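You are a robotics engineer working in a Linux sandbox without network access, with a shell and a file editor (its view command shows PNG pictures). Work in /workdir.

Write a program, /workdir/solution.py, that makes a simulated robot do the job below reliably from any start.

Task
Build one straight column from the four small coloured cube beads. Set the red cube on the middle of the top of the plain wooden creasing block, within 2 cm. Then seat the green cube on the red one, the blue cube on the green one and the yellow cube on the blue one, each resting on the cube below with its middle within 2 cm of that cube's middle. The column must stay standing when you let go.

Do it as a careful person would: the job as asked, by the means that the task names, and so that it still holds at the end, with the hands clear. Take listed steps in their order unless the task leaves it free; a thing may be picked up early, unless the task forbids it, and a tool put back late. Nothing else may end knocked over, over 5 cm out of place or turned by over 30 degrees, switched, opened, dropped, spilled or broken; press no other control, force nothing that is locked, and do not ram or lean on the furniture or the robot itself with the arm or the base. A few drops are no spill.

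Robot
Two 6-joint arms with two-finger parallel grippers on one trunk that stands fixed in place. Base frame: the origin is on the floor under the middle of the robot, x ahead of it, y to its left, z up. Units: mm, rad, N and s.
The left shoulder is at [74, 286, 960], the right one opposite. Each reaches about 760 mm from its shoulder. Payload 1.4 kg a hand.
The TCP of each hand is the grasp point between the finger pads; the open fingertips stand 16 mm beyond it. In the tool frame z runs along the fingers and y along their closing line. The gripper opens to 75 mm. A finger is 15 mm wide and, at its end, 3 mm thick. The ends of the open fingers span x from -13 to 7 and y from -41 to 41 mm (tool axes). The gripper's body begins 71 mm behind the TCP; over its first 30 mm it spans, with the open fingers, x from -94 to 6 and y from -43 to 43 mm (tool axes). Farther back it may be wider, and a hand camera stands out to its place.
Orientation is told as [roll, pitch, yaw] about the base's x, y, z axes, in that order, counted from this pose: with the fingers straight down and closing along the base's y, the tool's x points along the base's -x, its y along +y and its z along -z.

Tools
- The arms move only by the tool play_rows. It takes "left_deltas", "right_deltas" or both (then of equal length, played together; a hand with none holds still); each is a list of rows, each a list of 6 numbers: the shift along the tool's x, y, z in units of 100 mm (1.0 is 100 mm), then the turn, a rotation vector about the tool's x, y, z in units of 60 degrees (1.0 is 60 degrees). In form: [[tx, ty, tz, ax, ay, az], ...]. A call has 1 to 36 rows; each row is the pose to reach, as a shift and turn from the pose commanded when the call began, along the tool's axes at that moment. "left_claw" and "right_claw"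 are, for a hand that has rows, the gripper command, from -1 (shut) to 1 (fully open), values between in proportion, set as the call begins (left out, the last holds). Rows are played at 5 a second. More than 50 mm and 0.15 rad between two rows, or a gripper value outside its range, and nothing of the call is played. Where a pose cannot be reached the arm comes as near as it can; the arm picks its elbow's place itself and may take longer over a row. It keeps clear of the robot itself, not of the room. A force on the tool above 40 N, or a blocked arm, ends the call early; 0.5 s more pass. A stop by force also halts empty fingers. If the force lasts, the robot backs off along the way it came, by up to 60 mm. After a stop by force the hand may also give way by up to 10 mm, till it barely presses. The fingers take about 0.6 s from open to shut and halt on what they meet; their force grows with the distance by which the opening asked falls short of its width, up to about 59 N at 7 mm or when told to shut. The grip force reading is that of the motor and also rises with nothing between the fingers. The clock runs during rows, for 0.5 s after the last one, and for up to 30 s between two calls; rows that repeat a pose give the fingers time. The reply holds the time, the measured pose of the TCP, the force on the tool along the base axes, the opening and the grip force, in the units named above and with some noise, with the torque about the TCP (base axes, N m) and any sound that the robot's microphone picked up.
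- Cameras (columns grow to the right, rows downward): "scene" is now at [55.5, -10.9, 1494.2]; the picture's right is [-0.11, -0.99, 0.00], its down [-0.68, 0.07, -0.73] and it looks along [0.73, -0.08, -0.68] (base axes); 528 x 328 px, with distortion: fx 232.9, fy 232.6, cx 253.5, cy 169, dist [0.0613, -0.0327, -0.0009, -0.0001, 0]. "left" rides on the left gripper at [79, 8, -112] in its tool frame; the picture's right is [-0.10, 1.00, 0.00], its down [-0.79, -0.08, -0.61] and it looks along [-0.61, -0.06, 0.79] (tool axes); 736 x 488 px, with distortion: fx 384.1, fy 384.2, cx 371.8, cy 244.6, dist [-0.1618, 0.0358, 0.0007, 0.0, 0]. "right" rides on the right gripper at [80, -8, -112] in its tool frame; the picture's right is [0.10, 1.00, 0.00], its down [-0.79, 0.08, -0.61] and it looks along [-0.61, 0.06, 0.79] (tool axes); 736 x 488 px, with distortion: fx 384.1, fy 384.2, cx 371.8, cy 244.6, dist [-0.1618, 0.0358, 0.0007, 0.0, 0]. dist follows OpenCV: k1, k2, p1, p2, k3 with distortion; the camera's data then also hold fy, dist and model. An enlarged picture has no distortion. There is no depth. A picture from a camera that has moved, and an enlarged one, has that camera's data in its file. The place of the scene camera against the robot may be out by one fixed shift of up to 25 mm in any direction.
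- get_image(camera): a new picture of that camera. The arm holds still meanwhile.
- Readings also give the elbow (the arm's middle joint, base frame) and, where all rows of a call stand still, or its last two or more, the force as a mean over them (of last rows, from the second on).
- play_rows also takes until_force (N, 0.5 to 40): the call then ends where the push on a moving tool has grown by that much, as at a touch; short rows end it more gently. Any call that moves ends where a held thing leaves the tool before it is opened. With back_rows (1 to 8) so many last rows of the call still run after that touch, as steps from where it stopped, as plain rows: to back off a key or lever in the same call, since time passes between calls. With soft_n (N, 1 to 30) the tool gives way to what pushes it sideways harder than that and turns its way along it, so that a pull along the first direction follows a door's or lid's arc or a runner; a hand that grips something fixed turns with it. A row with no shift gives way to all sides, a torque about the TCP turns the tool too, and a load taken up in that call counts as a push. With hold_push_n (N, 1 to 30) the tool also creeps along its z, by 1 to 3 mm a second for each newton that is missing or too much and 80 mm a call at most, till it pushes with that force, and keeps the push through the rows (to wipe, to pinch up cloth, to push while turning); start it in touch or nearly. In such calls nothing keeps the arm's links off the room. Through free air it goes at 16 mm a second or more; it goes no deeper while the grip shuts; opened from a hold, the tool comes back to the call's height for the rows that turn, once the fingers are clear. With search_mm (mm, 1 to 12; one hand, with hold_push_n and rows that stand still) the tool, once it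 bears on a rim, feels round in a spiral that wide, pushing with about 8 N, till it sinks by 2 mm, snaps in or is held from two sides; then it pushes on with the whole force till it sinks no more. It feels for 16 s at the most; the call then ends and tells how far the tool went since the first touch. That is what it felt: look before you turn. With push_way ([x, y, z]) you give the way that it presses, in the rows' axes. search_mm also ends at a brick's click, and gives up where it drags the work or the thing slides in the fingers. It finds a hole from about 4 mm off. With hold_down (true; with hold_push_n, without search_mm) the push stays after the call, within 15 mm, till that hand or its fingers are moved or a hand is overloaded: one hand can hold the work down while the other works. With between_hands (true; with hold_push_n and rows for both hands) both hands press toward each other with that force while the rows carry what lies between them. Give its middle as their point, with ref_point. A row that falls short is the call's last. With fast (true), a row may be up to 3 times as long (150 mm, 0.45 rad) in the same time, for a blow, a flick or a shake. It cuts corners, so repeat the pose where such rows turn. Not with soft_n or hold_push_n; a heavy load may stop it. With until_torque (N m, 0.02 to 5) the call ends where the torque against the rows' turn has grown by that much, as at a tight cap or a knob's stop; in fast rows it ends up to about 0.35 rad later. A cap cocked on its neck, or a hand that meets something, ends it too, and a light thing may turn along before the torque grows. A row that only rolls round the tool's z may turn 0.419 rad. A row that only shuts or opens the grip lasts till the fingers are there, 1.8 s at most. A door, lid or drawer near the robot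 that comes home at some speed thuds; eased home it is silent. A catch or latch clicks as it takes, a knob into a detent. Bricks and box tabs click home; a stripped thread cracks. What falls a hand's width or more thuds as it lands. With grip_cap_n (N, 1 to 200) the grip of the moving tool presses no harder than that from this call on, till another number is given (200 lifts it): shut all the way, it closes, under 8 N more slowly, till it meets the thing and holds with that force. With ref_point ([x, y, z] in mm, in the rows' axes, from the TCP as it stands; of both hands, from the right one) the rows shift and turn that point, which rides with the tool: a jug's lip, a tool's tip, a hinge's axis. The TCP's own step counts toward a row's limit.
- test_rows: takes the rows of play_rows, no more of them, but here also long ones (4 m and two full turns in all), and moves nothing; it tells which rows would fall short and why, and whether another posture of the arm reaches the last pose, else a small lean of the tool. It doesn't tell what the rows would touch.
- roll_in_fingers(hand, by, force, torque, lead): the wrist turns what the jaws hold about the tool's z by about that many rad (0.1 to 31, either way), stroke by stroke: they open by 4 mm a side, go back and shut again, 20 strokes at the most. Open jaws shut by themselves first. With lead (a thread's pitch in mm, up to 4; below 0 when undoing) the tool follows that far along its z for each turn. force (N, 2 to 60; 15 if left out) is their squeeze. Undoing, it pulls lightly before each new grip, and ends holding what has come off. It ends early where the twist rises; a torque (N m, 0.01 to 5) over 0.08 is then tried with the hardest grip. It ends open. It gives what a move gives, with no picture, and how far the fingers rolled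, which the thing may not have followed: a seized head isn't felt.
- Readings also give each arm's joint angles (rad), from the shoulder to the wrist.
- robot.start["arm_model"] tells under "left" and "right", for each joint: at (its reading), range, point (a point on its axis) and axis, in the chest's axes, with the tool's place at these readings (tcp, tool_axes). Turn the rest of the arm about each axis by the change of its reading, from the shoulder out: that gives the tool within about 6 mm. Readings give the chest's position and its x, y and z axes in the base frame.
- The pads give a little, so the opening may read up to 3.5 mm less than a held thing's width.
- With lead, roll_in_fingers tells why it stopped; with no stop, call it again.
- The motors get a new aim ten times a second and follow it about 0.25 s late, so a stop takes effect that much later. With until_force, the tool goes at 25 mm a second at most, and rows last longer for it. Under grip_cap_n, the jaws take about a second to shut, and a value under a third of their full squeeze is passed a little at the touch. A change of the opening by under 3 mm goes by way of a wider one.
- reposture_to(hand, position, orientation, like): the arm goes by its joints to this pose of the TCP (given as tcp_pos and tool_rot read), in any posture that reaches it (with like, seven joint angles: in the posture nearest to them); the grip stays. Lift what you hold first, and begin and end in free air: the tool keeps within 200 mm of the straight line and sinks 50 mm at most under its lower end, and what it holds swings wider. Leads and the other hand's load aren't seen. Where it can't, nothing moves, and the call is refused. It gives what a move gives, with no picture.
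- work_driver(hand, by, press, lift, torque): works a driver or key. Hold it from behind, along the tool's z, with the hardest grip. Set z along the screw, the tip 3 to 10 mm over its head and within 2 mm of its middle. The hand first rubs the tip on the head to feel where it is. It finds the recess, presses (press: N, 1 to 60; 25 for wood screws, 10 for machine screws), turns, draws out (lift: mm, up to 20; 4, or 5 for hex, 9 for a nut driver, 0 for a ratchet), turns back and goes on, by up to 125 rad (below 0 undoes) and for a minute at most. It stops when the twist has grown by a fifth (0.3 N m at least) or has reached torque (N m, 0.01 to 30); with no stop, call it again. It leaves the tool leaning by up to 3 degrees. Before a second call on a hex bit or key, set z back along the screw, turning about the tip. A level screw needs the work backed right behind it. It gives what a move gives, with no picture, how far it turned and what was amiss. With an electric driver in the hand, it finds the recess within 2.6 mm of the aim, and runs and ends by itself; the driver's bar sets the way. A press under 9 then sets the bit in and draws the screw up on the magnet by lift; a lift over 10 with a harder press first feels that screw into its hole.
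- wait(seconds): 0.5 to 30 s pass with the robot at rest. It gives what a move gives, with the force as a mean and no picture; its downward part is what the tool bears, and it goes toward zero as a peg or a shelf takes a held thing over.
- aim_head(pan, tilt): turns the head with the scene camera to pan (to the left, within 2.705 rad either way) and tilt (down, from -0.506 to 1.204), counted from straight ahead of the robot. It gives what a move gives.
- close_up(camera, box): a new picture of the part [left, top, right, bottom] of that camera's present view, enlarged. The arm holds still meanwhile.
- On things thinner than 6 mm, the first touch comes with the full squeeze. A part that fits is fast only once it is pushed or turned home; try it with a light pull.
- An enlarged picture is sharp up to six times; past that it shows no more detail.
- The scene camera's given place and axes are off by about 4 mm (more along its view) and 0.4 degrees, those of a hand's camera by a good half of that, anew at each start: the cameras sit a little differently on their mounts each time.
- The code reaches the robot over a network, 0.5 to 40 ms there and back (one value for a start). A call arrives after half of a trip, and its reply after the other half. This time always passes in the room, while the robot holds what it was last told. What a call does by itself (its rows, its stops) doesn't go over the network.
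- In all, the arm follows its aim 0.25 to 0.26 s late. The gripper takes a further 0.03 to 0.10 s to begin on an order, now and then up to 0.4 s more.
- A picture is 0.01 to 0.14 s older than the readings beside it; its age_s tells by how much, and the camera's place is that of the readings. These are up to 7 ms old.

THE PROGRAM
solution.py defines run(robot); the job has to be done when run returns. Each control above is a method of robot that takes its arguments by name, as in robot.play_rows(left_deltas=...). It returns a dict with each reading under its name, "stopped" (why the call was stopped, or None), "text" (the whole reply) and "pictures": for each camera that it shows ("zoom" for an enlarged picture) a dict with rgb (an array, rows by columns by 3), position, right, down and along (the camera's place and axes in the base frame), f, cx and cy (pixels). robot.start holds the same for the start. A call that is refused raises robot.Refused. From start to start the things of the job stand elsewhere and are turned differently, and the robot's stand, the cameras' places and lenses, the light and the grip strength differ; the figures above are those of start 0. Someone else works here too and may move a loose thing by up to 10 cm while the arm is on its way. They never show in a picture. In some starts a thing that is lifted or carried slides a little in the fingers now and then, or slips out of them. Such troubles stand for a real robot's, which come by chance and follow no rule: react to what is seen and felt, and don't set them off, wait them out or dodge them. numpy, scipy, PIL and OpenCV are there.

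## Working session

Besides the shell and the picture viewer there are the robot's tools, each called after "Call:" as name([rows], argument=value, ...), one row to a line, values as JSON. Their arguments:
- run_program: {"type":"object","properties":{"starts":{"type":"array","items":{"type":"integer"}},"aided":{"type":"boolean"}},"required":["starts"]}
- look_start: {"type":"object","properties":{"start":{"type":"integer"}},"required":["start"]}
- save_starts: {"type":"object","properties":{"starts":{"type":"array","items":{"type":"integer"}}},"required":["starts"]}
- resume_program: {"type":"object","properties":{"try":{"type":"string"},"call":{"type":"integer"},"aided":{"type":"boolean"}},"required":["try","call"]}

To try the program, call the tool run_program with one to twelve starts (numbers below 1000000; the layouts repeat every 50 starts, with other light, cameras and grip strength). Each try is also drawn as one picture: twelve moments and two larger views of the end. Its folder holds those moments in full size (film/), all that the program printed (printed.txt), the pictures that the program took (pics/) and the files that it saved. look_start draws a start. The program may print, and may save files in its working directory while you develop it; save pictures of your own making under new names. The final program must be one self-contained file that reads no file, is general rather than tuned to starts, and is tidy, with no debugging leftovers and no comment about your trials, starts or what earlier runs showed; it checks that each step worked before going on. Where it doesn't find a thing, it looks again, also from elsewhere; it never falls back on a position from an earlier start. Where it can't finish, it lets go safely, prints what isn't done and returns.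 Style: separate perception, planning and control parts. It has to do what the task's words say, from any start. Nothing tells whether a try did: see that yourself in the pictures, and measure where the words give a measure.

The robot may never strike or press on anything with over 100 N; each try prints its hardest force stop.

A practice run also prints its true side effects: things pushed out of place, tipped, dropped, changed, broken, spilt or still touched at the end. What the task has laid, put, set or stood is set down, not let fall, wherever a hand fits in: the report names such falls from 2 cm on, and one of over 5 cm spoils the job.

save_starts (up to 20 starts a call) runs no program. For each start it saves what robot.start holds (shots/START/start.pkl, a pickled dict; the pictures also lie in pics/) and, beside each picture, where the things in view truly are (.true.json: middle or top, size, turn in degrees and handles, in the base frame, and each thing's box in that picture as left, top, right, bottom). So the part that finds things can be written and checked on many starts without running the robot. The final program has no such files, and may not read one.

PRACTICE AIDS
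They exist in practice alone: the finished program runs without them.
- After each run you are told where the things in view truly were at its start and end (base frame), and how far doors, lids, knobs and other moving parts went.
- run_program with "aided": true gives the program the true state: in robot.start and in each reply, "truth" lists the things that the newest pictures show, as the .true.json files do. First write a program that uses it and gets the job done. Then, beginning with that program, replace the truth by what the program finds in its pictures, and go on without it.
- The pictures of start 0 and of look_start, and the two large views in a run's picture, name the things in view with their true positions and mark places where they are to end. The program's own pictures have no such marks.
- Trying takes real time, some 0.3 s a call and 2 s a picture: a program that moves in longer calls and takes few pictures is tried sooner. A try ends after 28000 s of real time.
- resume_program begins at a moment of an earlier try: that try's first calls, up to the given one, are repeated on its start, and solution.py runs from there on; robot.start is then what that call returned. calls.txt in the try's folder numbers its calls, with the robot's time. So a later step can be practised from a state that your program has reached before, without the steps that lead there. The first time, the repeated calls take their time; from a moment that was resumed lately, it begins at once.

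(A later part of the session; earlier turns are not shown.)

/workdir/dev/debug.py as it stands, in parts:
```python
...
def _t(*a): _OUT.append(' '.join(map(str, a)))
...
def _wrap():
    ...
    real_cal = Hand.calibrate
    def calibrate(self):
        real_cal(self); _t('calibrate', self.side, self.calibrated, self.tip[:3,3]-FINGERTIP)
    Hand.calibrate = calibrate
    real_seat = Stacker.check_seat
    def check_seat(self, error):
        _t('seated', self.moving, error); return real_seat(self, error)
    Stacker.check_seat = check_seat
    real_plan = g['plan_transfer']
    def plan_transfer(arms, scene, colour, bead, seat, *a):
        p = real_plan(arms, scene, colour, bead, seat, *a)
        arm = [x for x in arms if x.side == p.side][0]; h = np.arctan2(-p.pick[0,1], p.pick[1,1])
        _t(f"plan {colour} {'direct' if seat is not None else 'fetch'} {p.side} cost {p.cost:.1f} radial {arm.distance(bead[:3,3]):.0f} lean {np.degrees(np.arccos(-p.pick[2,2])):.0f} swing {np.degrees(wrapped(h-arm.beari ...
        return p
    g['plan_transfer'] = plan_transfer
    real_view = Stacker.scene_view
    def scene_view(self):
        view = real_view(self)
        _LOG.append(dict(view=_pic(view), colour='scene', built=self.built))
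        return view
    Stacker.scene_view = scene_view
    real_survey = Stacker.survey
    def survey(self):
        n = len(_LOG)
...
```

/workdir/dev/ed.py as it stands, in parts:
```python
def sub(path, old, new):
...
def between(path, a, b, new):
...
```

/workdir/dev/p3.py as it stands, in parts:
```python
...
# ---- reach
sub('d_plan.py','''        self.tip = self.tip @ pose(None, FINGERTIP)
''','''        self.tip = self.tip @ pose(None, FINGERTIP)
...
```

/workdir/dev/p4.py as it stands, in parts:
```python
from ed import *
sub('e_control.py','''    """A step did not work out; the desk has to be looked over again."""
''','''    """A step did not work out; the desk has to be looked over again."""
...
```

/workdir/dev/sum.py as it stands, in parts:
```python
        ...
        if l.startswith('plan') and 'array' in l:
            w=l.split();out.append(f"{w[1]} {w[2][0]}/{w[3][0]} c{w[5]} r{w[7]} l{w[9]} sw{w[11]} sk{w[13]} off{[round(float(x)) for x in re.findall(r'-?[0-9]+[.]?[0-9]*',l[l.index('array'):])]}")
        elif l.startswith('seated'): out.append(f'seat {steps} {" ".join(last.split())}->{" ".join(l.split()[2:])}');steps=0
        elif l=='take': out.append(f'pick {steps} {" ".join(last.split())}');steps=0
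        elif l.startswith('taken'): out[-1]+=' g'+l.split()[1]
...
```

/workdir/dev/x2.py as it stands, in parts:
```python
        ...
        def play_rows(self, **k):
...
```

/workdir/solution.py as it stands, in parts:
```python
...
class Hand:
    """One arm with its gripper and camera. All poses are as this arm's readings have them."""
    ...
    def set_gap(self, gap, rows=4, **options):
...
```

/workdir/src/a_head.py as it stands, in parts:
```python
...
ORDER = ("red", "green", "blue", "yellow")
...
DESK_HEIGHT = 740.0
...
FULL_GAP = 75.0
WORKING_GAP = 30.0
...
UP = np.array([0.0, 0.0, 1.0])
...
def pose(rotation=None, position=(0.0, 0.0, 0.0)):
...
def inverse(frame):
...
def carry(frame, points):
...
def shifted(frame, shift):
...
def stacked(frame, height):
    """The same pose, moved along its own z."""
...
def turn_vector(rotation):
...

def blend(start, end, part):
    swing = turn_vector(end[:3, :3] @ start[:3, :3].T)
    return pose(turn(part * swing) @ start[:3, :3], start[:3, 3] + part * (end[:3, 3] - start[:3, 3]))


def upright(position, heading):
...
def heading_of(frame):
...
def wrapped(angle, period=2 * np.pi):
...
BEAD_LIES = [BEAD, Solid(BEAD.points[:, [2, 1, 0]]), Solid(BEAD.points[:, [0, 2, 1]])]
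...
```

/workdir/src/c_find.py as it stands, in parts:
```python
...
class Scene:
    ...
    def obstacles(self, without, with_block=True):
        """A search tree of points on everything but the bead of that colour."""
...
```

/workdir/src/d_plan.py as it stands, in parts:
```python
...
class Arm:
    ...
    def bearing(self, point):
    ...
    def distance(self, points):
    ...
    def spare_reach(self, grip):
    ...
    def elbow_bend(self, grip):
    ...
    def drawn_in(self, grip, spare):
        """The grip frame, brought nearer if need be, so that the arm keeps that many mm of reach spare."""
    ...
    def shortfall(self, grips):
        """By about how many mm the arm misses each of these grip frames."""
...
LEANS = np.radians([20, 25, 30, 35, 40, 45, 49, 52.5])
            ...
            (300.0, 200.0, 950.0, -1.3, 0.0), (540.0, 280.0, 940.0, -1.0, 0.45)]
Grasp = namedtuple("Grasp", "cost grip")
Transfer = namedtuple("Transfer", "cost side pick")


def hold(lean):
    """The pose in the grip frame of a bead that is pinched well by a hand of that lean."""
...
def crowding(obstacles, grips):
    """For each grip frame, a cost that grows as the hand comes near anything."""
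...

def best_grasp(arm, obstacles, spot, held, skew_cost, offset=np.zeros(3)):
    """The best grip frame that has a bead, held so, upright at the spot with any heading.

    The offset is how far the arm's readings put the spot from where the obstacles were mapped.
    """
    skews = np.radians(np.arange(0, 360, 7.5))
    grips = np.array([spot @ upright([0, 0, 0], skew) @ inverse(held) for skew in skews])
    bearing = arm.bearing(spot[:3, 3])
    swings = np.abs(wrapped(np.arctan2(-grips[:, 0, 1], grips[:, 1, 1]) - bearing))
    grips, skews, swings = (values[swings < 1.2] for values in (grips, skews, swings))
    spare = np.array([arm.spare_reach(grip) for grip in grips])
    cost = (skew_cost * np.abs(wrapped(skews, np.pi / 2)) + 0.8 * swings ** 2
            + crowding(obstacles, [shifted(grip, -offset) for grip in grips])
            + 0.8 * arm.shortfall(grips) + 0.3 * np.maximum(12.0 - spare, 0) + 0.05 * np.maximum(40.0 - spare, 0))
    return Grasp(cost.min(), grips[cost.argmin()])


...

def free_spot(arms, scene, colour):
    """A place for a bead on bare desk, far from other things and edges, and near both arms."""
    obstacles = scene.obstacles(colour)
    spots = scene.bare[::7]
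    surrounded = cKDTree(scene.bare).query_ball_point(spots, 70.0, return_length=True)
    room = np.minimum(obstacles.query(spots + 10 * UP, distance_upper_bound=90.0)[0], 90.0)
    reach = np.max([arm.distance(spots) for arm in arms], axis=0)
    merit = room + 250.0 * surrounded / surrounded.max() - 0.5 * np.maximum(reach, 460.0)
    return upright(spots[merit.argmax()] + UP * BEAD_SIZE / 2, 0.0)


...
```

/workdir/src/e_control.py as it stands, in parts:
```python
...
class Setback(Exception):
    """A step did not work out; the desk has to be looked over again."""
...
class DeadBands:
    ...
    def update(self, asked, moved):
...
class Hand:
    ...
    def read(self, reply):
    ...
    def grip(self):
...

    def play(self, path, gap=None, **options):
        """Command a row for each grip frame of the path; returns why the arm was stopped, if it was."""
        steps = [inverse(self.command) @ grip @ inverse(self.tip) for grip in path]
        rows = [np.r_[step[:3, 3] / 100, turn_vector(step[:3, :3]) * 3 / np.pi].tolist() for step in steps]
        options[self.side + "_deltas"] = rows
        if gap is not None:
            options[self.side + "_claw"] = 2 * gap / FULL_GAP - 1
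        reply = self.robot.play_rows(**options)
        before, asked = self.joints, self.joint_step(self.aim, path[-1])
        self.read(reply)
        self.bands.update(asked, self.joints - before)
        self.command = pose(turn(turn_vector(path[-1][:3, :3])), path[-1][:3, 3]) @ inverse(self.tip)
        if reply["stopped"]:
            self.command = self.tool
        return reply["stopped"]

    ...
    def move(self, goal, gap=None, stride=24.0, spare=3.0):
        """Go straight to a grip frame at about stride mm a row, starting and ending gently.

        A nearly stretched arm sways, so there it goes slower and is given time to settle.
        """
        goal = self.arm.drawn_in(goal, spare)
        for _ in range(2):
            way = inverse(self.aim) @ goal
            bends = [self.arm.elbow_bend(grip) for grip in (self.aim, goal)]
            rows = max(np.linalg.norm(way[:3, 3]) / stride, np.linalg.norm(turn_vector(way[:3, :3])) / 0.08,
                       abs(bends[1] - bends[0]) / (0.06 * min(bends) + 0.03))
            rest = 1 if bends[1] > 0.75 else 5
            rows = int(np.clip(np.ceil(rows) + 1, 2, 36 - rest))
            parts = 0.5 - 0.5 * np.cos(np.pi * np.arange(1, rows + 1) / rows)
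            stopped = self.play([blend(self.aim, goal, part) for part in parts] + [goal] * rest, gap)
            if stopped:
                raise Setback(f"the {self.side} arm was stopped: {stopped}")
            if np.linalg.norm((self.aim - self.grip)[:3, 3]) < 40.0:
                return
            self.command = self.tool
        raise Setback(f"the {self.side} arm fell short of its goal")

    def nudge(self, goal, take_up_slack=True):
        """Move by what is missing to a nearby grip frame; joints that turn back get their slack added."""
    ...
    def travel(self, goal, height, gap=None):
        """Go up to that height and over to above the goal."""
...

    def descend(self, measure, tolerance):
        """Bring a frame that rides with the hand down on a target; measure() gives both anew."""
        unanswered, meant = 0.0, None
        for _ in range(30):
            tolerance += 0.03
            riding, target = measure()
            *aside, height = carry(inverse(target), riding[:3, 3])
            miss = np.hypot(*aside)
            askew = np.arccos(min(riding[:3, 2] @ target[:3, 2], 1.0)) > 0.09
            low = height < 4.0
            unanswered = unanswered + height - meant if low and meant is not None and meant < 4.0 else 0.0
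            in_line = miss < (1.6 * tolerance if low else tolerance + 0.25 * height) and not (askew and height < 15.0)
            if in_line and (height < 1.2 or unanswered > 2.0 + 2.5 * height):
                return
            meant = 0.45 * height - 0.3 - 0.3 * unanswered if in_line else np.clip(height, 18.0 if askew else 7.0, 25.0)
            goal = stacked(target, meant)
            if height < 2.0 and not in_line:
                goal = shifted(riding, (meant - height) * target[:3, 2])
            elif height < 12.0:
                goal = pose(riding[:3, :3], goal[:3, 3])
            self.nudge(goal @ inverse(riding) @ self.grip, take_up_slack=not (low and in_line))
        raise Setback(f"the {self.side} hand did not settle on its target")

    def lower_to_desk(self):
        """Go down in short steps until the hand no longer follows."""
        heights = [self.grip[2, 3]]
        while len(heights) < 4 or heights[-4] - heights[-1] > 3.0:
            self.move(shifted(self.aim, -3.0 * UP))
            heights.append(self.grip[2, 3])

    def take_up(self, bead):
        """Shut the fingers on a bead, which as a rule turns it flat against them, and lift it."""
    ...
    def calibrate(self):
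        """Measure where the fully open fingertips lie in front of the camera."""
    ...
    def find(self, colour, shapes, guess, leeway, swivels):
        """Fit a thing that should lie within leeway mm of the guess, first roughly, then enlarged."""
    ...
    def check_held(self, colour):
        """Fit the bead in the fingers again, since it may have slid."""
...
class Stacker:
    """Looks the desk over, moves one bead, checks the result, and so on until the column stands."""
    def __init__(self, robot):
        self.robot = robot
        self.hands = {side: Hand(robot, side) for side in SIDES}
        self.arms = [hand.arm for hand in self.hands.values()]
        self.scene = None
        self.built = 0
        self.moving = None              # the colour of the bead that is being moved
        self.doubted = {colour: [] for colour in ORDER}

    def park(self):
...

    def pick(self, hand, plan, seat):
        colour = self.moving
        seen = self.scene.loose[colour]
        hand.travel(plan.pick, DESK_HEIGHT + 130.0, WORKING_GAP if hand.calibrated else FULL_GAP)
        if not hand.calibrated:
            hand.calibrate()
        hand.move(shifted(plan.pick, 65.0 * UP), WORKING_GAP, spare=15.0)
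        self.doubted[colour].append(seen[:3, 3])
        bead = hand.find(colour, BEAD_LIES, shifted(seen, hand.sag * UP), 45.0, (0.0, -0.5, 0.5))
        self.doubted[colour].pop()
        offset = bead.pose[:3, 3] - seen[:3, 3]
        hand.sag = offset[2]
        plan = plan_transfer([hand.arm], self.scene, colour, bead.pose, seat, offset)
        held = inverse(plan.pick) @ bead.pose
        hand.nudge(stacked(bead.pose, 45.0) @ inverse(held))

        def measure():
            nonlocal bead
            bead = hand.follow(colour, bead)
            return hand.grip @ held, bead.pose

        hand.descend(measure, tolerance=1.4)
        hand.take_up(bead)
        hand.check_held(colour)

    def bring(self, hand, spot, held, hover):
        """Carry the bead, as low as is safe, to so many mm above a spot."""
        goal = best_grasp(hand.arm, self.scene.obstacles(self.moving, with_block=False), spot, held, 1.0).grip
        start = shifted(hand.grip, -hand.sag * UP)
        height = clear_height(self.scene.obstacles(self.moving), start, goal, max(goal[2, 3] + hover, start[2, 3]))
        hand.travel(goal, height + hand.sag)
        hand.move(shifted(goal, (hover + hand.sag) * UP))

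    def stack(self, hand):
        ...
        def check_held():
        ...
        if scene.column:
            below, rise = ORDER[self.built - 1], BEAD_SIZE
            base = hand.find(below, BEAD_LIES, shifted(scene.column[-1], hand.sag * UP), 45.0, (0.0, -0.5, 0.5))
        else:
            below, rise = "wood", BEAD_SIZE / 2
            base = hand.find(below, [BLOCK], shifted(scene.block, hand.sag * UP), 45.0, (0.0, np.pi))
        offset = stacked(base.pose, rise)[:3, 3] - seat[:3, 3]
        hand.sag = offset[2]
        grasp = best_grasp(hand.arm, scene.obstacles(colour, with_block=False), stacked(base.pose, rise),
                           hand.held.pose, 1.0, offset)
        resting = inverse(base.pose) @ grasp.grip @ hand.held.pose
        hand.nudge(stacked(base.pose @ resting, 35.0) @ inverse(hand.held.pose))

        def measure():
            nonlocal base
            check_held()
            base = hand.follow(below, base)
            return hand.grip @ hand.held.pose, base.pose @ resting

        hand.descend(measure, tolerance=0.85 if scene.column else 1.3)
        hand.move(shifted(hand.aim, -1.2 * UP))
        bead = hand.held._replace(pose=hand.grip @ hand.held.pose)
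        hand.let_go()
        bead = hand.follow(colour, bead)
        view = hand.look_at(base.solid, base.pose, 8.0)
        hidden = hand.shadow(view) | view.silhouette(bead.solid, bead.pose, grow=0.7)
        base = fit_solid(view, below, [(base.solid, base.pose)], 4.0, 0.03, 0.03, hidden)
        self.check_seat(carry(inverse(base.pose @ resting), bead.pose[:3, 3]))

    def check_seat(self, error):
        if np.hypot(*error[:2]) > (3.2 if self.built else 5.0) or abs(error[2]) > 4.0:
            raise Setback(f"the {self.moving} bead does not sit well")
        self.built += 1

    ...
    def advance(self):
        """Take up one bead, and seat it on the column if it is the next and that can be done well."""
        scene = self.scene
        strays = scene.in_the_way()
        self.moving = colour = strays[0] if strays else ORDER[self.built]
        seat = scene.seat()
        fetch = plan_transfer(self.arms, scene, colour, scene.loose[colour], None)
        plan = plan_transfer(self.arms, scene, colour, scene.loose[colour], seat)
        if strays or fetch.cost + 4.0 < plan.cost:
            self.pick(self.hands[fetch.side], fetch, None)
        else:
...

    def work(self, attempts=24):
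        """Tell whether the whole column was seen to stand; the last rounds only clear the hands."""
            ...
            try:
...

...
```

```bash
cd /workdir && cat > dev/p5.py <<'E'
from ed import *
sub('d_plan.py','''Grasp = namedtuple("Grasp", "cost grip")
Transfer = namedtuple("Transfer", "cost side pick")
''','''Grasp = namedtuple("Grasp", "cost side grip")
''')
between('d_plan.py','def best_grasp(','def free_spot(','''def rank_grasps(arm, obstacles, spot, held, skew_cost, offset=np.zeros(3)):
    """The grasps that have a bead, held so, upright at the spot with any heading; the best comes first.

    The offset is how far the arm's readings put the spot from where the obstacles were mapped.
    """
    skews = np.radians(np.arange(0, 360, 7.5))
    grips = np.array([spot @ upright([0, 0, 0], skew) @ inverse(held) for skew in skews])
    swings = np.abs(wrapped(np.arctan2(-grips[:, 0, 1], grips[:, 1, 1]) - arm.bearing(spot[:3, 3])))
    grips, skews, swings = (values[swings < 1.3] for values in (grips, skews, swings))
    spare = np.array([arm.spare_reach(grip) for grip in grips])
    costs = (skew_cost * np.abs(wrapped(skews, np.pi / 2)) + 0.8 * swings ** 2
             + crowding(obstacles, [shifted(grip, -offset) for grip in grips])
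             + 0.8 * arm.shortfall(grips)
             + 0.3 * np.maximum(12.0 - spare, 0.0) + 0.05 * np.maximum(40.0 - spare, 0.0))
    return [Grasp(costs[index], arm.side, grips[index]) for index in np.argsort(costs)]


def rank_picks(arms, scene, colour, bead, seat, failed, offset=np.zeros(3)):
    """The grasps to pick a bead with, best first, with a lean that also suits the seat if one is given."""
    near_bead, near_seat = scene.obstacles(colour), scene.obstacles(colour, with_block=False)
    picks = []
    for arm in arms:
        for lean in LEANS:
            cost = 1.5 * lean + 8.0 * max(lean - LEANS[-2], 0.0)
            if seat is not None:
                cost += rank_grasps(arm, near_seat, seat, hold(lean), 1.0)[0].cost
            for grasp in rank_grasps(arm, near_bead, bead, hold(lean), 4.0, offset):
                repeats = sum(np.exp(-2.0 * angle_between(grasp.grip, other.grip) ** 2)
                              for other in failed if other.side == arm.side)
                picks.append(Grasp(grasp.cost + cost + 0.8 * repeats, arm.side, arm.drawn_in(grasp.grip, 7.0)))
    return sorted(picks, key=lambda pick: pick.cost)


''')
sub('a_head.py','''def blend(start''','''def angle_between(first, second):
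    return np.arccos(np.clip((np.sum(first[:3, :3] * second[:3, :3]) - 1) / 2, -1.0, 1.0))


def blend(start''')
between('e_control.py','    def play(self, path, gap=None, **options):','        if gap is not None:','''    def rows_along(self, path):
        steps = [inverse(self.command) @ grip @ inverse(self.tip) for grip in path]
        rows = [np.r_[step[:3, 3] / 100, turn_vector(step[:3, :3]) * 3 / np.pi].tolist() for step in steps]
        return {self.side + "_deltas": rows}

    def reaches(self, grip):
        """Whether the robot's own test lets the hand come down to a grip frame, and a little beyond."""
        path = [self.arm.drawn_in(shifted(grip, shift), 8.0) for shift in ([0, 0, 65.0], [-8.0, 0, -12.0])]
        return "fall short" not in self.robot.test_rows(**self.rows_along(path))["text"]

    def play(self, path, gap=None, **options):
        """Command a row for each grip frame of the path; returns why the arm was stopped, if it was."""
''')
sub('e_control.py','reply = self.robot.play_rows(**options)','reply = self.robot.play_rows(**self.rows_along(path), **options)')
sub('e_control.py','''            way = inverse(self.aim) @ goal
            bends = [self.arm.elbow_bend(grip) for grip in (self.aim, goal)]
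            rows = max(np.linalg.norm(way[:3, 3]) / stride, np.linalg.norm(turn_vector(way[:3, :3])) / 0.08,
''','''            bends = [self.arm.elbow_bend(grip) for grip in (self.aim, goal)]
            rows = max(np.linalg.norm((goal - self.aim)[:3, 3]) / stride, angle_between(self.aim, goal) / 0.08,
''')
between('e_control.py','    def descend(self, measure, tolerance):','    def lower_to_desk(','''    def descend(self, measure, tolerance, clearance):
        """Bring a frame that rides with the hand down on a target; measure() gives both anew.

        It has arrived within tolerance sideways and clearance above, or where it no longer goes down.
        """
        unanswered, meant = 0.0, np.inf
        for _ in range(30):
            tolerance += 0.03
            riding, target = measure()
            *aside, height = carry(inverse(target), riding[:3, 3])
            askew = np.arccos(min(riding[:3, 2] @ target[:3, 2], 1.0)) > 0.09
            low = height < 4.0
            unanswered = max(unanswered + height - meant, 0.0) if low and meant < 4.0 else 0.0
            in_line = np.hypot(*aside) < (1.6 * tolerance if low else tolerance + 0.25 * height)
            if not in_line or (askew and height < 15.0):
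                meant = np.clip(height, 18.0 if askew else 7.0, 25.0)
            elif height - clearance <= unanswered / 3.5:
                return
            else:
                meant = 0.45 * height - 0.3 - 0.3 * unanswered
            goal = stacked(target, meant)
            if height < min(2.0, meant):
                goal = shifted(riding, (meant - height) * target[:3, 2])
            elif height < 12.0:
                goal = pose(riding[:3, :3], goal[:3, 3])
            self.nudge(goal @ inverse(riding) @ self.grip, take_up_slack=not low or meant > height)
        raise Setback(f"the {self.side} hand did not settle on its target")

''')
sub('e_control.py','''        self.doubted = {colour: [] for colour in ORDER}
''','''        self.doubted = {colour: [] for colour in ORDER}     # where each bead was sought in vain
        self.failed = []                # the grasps that were tried since a bead was last lifted
''')
between('e_control.py','    def pick(self, hand, plan, seat):','        def measure():\n            nonlocal bead','''    def first_in_reach(self, grasps):
        for grasp in grasps:
            if self.hands[grasp.side].reaches(grasp.grip):
                return grasp
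        raise Setback(f"no way to hold the {self.moving} bead is in reach")

    def pick(self, grasp, seat):
        colour, hand = self.moving, self.hands[grasp.side]
        seen = self.scene.loose[colour]
        self.failed.append(grasp)
        hand.travel(grasp.grip, DESK_HEIGHT + 130.0, WORKING_GAP if hand.calibrated else FULL_GAP)
        if not hand.calibrated:
            hand.calibrate()
        hand.move(shifted(grasp.grip, 65.0 * UP), WORKING_GAP, spare=15.0)
        self.doubted[colour].append(seen[:3, 3])
        bead = hand.find(colour, BEAD_LIES, shifted(seen, hand.sag * UP), 45.0, (0.0, -0.5, 0.5))
        self.doubted[colour].pop()
        offset = bead.pose[:3, 3] - seen[:3, 3]
        hand.sag = offset[2]
        picks = rank_picks([hand.arm], self.scene, colour, bead.pose, seat, self.failed[:-1], offset)
        held = inverse(self.first_in_reach(picks).grip) @ bead.pose
        hand.nudge(stacked(bead.pose, 45.0) @ inverse(held))

''')
sub('e_control.py','''        hand.descend(measure, tolerance=1.4)
        hand.take_up(bead)
        hand.check_held(colour)
''','''        hand.descend(measure, tolerance=1.4, clearance=1.2)
        hand.take_up(bead)
        hand.check_held(colour)
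        self.failed = []
''')
between('e_control.py','        goal = best_grasp(hand.arm, self.scene.obstacles(self.moving, with_block=False)','        start = shifted(hand.grip','''        obstacles = self.scene.obstacles(self.moving, with_block=False)
        goal = self.first_in_reach(rank_grasps(hand.arm, obstacles, spot, held, 1.0)).grip
''')
between('e_control.py','        grasp = best_grasp(hand.arm, scene.obstacles(colour, with_block=False)','        resting = ','''        grasp = self.first_in_reach(rank_grasps(hand.arm, scene.obstacles(colour, with_block=False),
                                                stacked(base.pose, rise), hand.held.pose, 1.0, offset))
''')
sub('e_control.py','''        hand.descend(measure, tolerance=0.85 if scene.column else 1.3)
        hand.move(shifted(hand.aim, -1.2 * UP))
''','''        hand.descend(measure, tolerance=0.8 if scene.column else 1.2, clearance=0.8)
''')
sub('e_control.py','> (3.2 if self.built else 5.0)','> (2.3 if self.built else 4.0)')
between('e_control.py','        fetch = plan_transfer(','    def work(','''        fetch, direct = (self.first_in_reach(rank_picks(self.arms, scene, colour, scene.loose[colour],
                                                        goal, self.failed)) for goal in (None, seat))
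        if strays or fetch.cost + 4.0 < direct.cost:
            self.pick(fetch, None)
        else:
            self.pick(direct, seat)
            self.stack(self.hands[direct.side])

''')
p='/workdir/dev/debug.py';s=open(p).read()
i=s.index("    real_plan = g['plan_transfer']");j=s.index("    real_view = Stacker.scene_view")
s=s[:i]+'''    real_rank = g['rank_picks']; _P = {}
    def rank_picks(arms, scene, colour, bead, seat, failed, *a):
        r = real_rank(arms, scene, colour, bead, seat, failed, *a); _P.update(r=r, bead=bead, seat=seat, a=a); return r
    g['rank_picks'] = rank_picks
    real_first = Stacker.first_in_reach
    def first_in_reach(self, grasps):
        p = real_first(self, grasps); k = [q is p for q in grasps].index(True)
        if k: _t('VETO', k)
        if grasps is _P.get('r'):
            arm = self.hands[p.side].arm; h = np.arctan2(-p.grip[0,1], p.grip[1,1]); bead = _P['bead']
            _t(f"plan {self.moving} {'direct' if _P['seat'] is not None else 'fetch'} {p.side} cost {p.cost:.1f} radial {arm.distance(bead[:3,3]):.0f} lean {np.degrees(np.arccos(-p.grip[2,2])):.0f} swing {np.degrees(wrapped(h-arm.bearing(bead[:3,3]))):.0f} skew {np.degrees(wrapped(h-heading_of(bead),np.pi/2)):.0f} {_P['a']}")
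        return p
    Stacker.first_in_reach = first_in_reach
'''+s[j:]
open(p,'w').write(s)
p='/workdir/dev/sum.py';s=open(p).read()
s=s.replace("        elif l=='take'","        elif l.startswith('VETO'): out.append(l)\n        elif l=='take'").replace("{w[2][0]}/{w[3][0]}","{'F/' if w[2][0]=='f' else ''}{w[3][0]}")
open(p,'w').write(s)
E
python3 dev/p5.py && dev/build.sh && python3 dev/t18.py 018_start76 191 252 267 293 | grep float; python3 dev/t15.py | tail -6; ls dev/t*.py; head -20 dev/t5.py
```

```text
unused: ['time']
191 [(np.float64(0.7), array([472.,  75.]))]
252 [(np.float64(0.71), array([473.,  76.]))]
267 [(np.float64(0.71), array([473.,  76.]))]
293 [(np.float64(0.71), array([473.,  77.]))]
012_start39 #0(0,-0) 0/0 #28(-0,-0) 1/1[ 0 -3] #53(0,0) 2/2[ 0 -3] #80(0,0) 3/3[-1 -2] #111(0,0) 4/4[ 0 -1] 1.2s
012_start4 #0(0,-0) 0/0 #33(-0,0) 1/1[ 5 -1] #66(-0,-0) 2/2[ 6 -3] #100(-0,-0) 3/3[ 6 -3] #127(-0,-0) 4/4[ 5 -2] 1.2s
014_start0 #0(0,-0) 0/0 #25(-0,-0) 1/1[ 1 -1] #62(-0,-0) 2/2[ 2 -1] #87(-0,-0) 3/3[ 3 -2] #114(0,0) 3/3[ 2 -2] 1.2s
014_start14 #0(0,0) 0/0 #25(0,-0) 1/1[ 0 -1] #49(-0,0) 2/2[ 0 -1] #81(0,0) 3/3[ 1 -1] #127(0,0) 4/4[ 2 -1] 1.3s
014_start22 #0(0,0) 0/0 #67(-0,-0) 1/1[1 3] #86(-0,0) 1/1[1 3] #92(-0,0) 1/1[1 3] #119(-0,-0) 2/2[1 2] #185(-0,0) 3/3[1 5] #193(-0,0) 3/3[1 5] 1.2s
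014_start33 #0(0,-0) 0/0 #25(-0,-0) 1/1[-1  1] #36(-0,0) 1/1[-1  1] #83(-0,-0) 2/2[0 0] #110(0,0) 3/3[-1  0] #146(0,3) 4/4[1 2] 1.3s
dev/t1.py
dev/t10.py
dev/t11.py
dev/t12.py
dev/t13.py
dev/t14.py
dev/t15.py
dev/t16.py
dev/t17.py
dev/t18.py
dev/t2.py
dev/t3.py
dev/t4.py
dev/t5.py
dev/t6.py
dev/t7.py
dev/t8.py
dev/t9.py
from lib import *
from an5 import mosaic
ims=[]
def sm(v):
    L=np.log(cv2.GaussianBlur(v.rgb,(0,0),1.0)+12)
    ch=np.dstack([L[...,0]-L[...,1],L[...,1]-L[...,2],0.35*L[...,1]])
    g=np.sqrt((cv2.Sobel(ch,-1,1,0)**2+cv2.Sobel(ch,-1,0,1)**2).sum(2))/8
    return g
for d in sorted(glob.glob('runs/007*'))[:12:2]:
    log=pickle.load(open(d+'/log.pkl','rb'))
    m=mosaic([r['pictures']['zoom'] for n,r in log if n=='tile']);v=View(m)
    g=sm(v);e=np.clip(g/0.06*255,0,255).astype(np.uint8);e=np.dstack([e,e,e]);e[g>0.03]=(255,0,0)
    w=v.rgb.astype(np.uint8).copy();w[v.score('wood')>0]=(0,255,255);w[v.score('desk')>0]//=3
    ims+=[cv2.resize(x,(720,400),interpolation=cv2.INTER_AREA) for x in (v.rgb.astype(np.uint8),e,w)]
sheet(ims,3)
```

```bash
cd /workdir && cat > dev/x4.py <<'E'


_V = [0]
_work = Stacker.work
def work(self):
    for k in range(13):
        _V[0] = k % 2
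        self.built = min(self.built, 3)
        ok = _work(self, 6)
    return ok
Stacker.work = work
_let = Hand.let_go
def let_go(self):
    _t('variant', _V[0])
    if _V[0]: self.set_gap(0.0, rows=3, grip_cap_n=1.5)
    _let(self)
Hand.let_go = let_go
E
cat src/*.py dev/debug.py dev/x4.py > solution.py
```

```text
(no output)
```

Call:
run_program(starts=[80,76])

```text
start 80: the program ran to its end; ended at 1847 s after 1304 calls; force stops 7, the hardest at 40 N; side effects: none; picture: runs/020_start80/film.png
truly, at the start (base frame, mm): bead middle [472.0, -33.0, 746.0], turned -175.0 degrees; creasing block middle [332.0, -86.0, 752.0], turned -149.0 degrees; bead middle [512.0, -86.0, 746.0], turned 152.0 degrees; bead middle [273.0, -283.0, 746.0], turned -41.0 degrees; bead middle [547.0, -261.0, 746.0], turned -17.0 degrees; folded note middle [371.0, 580.0, 744.0]; colored pencil middle [629.0, 423.0, 827.0], turned -91.0 degrees; colored pencil middle [629.0, 431.0, 826.0], turned -90.0 degrees; pencil middle [629.0, 439.0, 827.0], turned -89.0 degrees; pencil pot middle [611.0, 431.0, 788.0], turned -90.0 degrees; eraser middle [613.0, 387.0, 749.0], turned -34.0 degrees; tape spool middle [633.0, 339.0, 784.0], turned -20.0 degrees; tape roll middle [629.0, 340.0, 783.0], turned -20.0 degrees; pen cap middle [596.0, 309.0, 745.0], turned -158.0 degrees; tape dispenser middle [632.0, 338.0, 768.0], turned -20.0 degrees; black pen middle [618.0, 254.0, 745.0], turned -158.0 degrees
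truly, at the end (base frame, mm): bead middle [333.0, -88.0, 770.0], turned 121.0 degrees; creasing block middle [332.0, -86.0, 752.0], turned -149.0 degrees; bead middle [333.0, -88.0, 782.0], turned 121.0 degrees; bead middle [333.0, -89.0, 794.0], turned -59.0 degrees; bead middle [332.0, -88.0, 806.0], turned 32.0 degrees; folded note middle [371.0, 580.0, 744.0]; colored pencil middle [629.0, 426.0, 826.0], turned -83.0 degrees; colored pencil middle [628.0, 433.0, 825.0], turned -81.0 degrees; pencil middle [628.0, 441.0, 828.0], turned -86.0 degrees; pencil pot middle [611.0, 431.0, 788.0], turned -89.0 degrees; tape spool middle [633.0, 339.0, 784.0], turned -20.0 degrees; tape roll middle [629.0, 340.0, 783.0], turned -20.0 degrees; eraser middle [613.0, 387.0, 749.0], turned -34.0 degrees; pen cap middle [596.0, 309.0, 745.0], turned -158.0 degrees; tape dispenser middle [632.0, 338.0, 768.0], turned -20.0 degrees; black pen middle [618.0, 254.0, 745.0], turned -158.0 degrees
truly, parts that move: ink pad lid turns from 0 (shut) to 178 (open) degrees: 178 at the start, 178 to 178 on the way, 178 at the end; top desk pedestal drawer slides from 0 (shut) to 325 (open) mm: 0 at the start, 0 to 0 on the way, 0 at the end
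e on the tool passed its limit at 40 N (the readings are from after the stop); the commanded pose is now the measured one.
Setback: the left arm was stopped: stopped in row 13 (left hand): the force on the tool passed its limit at 40 N (the readings are from after the stop); the commanded pose is now the measured one.
Setback: the left arm was stopped: stopped in row 8 (left hand): the force on the tool passed its limit at 40 N (the readings are from after the stop); the commanded pose is now the measured one.
Setback: nothing red of the right shape is where it was seen.
Setback: the left arm was stopped: stopped in row 9 (left hand): the force on the tool passed its limit at 40 N (the readings are from after the stop); the commanded pose is now the measured one.
Setback: the left arm was stopped: stopped in row 10 (left hand): the force on the tool passed its limit at 40 N (the readings are from after the stop); the commanded pose is now the measured one.
Setback: nothing red of the right shape is where it was seen.
Setback: the red bead is not to be seen.
Setback: nothing red of the right shape is where it was seen.
Setback: the red bead is not to be seen.
Setback: the red bead is not to be seen.
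Setback: the red bead is not to be seen.
Setback: the red bead is not to be seen.
Setback: the red bead is not to be seen.
Setback: the red bead is not to be seen.
Setback: the red bead is not to be seen.
Setback: the red bead is not to be seen.
Setback: the red bead is not to be seen.
Setback: the red bead is not to be seen.
Setback: the red bead is not to be seen.
Setback: the red bead is not to be seen.
Setback: the red bead is not to be seen.
Setback: the red bead is not to be seen.
Setback: the red bead is not to be seen.
Setback: the red bead is not to be seen.
Setback: the red bead is not to be seen.
Setback: the red bead is not to be seen.
Setback: the red bead is not to be seen.
Setback: the red bead is not to be seen.
Setback: the red bead is not to be seen.
Setback: the red bead is not to be seen.
Setback: the red bead is not to be seen.
Setback: the red bead is not to be seen.
Setback: the red bead is not to be seen.
Setback: the red bead is not to be seen.
Setback: the red bead is not to be seen.
Setback: the red bead is not to be seen.
Setback: the red bead is not to be seen.
Setback: the red bead is not to be seen.
Setback: the red bead is not to be seen.
Setback: the red bead is not to be seen.
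Not done: the column lacks red, green, blue, yellow

start 76: the program ran to its end; ended at 2499 s after 1895 calls; force stops 0; side effects: none; picture: runs/020_start76/film.png
truly, at the start (base frame, mm): bead middle [394.0, 250.0, 746.0], turned 71.0 degrees; creasing block middle [469.0, 67.0, 752.0], turned 12.0 degrees; bead middle [616.0, 15.0, 746.0], turned -11.0 degrees; bead middle [344.0, -18.0, 746.0], turned 8.0 degrees; bead middle [435.0, -9.0, 746.0], turned 171.0 degrees; rubber stamp middle [520.0, 225.0, 777.0], turned -82.0 degrees
truly, at the end (base frame, mm): bead middle [468.0, 72.0, 770.0], turned 94.0 degrees; creasing block middle [469.0, 67.0, 752.0], turned 12.0 degrees; bead middle [486.0, -52.0, 746.0], turned -22.0 degrees; bead middle [485.0, -51.0, 758.0], turned -111.0 degrees; bead middle [381.0, -37.0, 746.0], turned -81.0 degrees; rubber stamp middle [520.0, 225.0, 777.0], turned -82.0 degrees; folded note middle [421.0, 630.0, 744.0]; colored pencil middle [679.0, 473.0, 827.0], turned -91.0 degrees; colored pencil middle [679.0, 481.0, 826.0], turned -90.0 degrees; pencil middle [679.0, 489.0, 827.0], turned -89.0 degrees; pencil pot middle [661.0, 481.0, 788.0], turned -90.0 degrees; pen cap middle [646.0, 359.0, 745.0], turned -158.0 degrees; tape spool middle [683.0, 389.0, 784.0], turned -20.0 degrees; tape roll middle [679.0, 390.0, 783.0], turned -20.0 degrees; eraser middle [663.0, 437.0, 749.0], turned -34.0 degrees; tape dispenser middle [682.0, 388.0, 768.0], turned -20.0 degrees
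truly, parts that move: top desk pedestal drawer slides from 0 (shut) to 325 (open) mm: 0 at the start, 0 to 0 on the way, 0 at the end; ink pad lid turns from 0 (shut) to 178 (open) degrees: 178 at the start, 178 to 178 on the way, 178 at the end; middle desk pedestal drawer slides from 0 (shut) to 325 (open) mm: 0 at the start, 0 to 0 on the way, 0 at the end
Setback: the blue bead does not sit well.
Setback: nothing blue of the right shape is where it was seen.
Setback: the blue bead is not to be seen.
Setback: the blue bead is not to be seen.
Setback: the blue bead is not to be seen.
Setback: nothing blue of the right shape is where it was seen.
Setback: nothing blue of the right shape is where it was seen.
Setback: the blue bead is not to be seen.
Setback: the blue bead is not to be seen.
Setback: the blue bead is not to be seen.
Setback: the blue bead is not to be seen.
Setback: the blue bead is not to be seen.
Setback: the blue bead is not to be seen.
Setback: the blue bead is not to be seen.
Setback: the blue bead is not to be seen.
Setback: the blue bead is not to be seen.
Setback: the green bead is not to be seen.
Setback: the green bead is not to be seen.
Setback: the green bead is not to be seen.
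Setback: the green bead is not to be seen.
Setback: the green bead is not to be seen.
Setback: the green bead is not to be seen.
Setback: the green bead is not to be seen.
Setback: the green bead is not to be seen.
Setback: the green bead is not to be seen.
Setback: the green bead is not to be seen.
Setback: the green bead is not to be seen.
Setback: the green bead is not to be seen.
Setback: the green bead is not to be seen.
Setback: the green bead is not to be seen.
Setback: the green bead is not to be seen.
Setback: the green bead is not to be seen.
Setback: the green bead is not to be seen.
Setback: the green bead is not to be seen.
Setback: the green bead is not to be seen.
Setback: the green bead is not to be seen.
Setback: the green bead is not to be seen.
Setback: the green bead is not to be seen.
Setback: the green bead is not to be seen.
Setback: the green bead is not to be seen.
Not done: the column lacks green, blue, yellow
```

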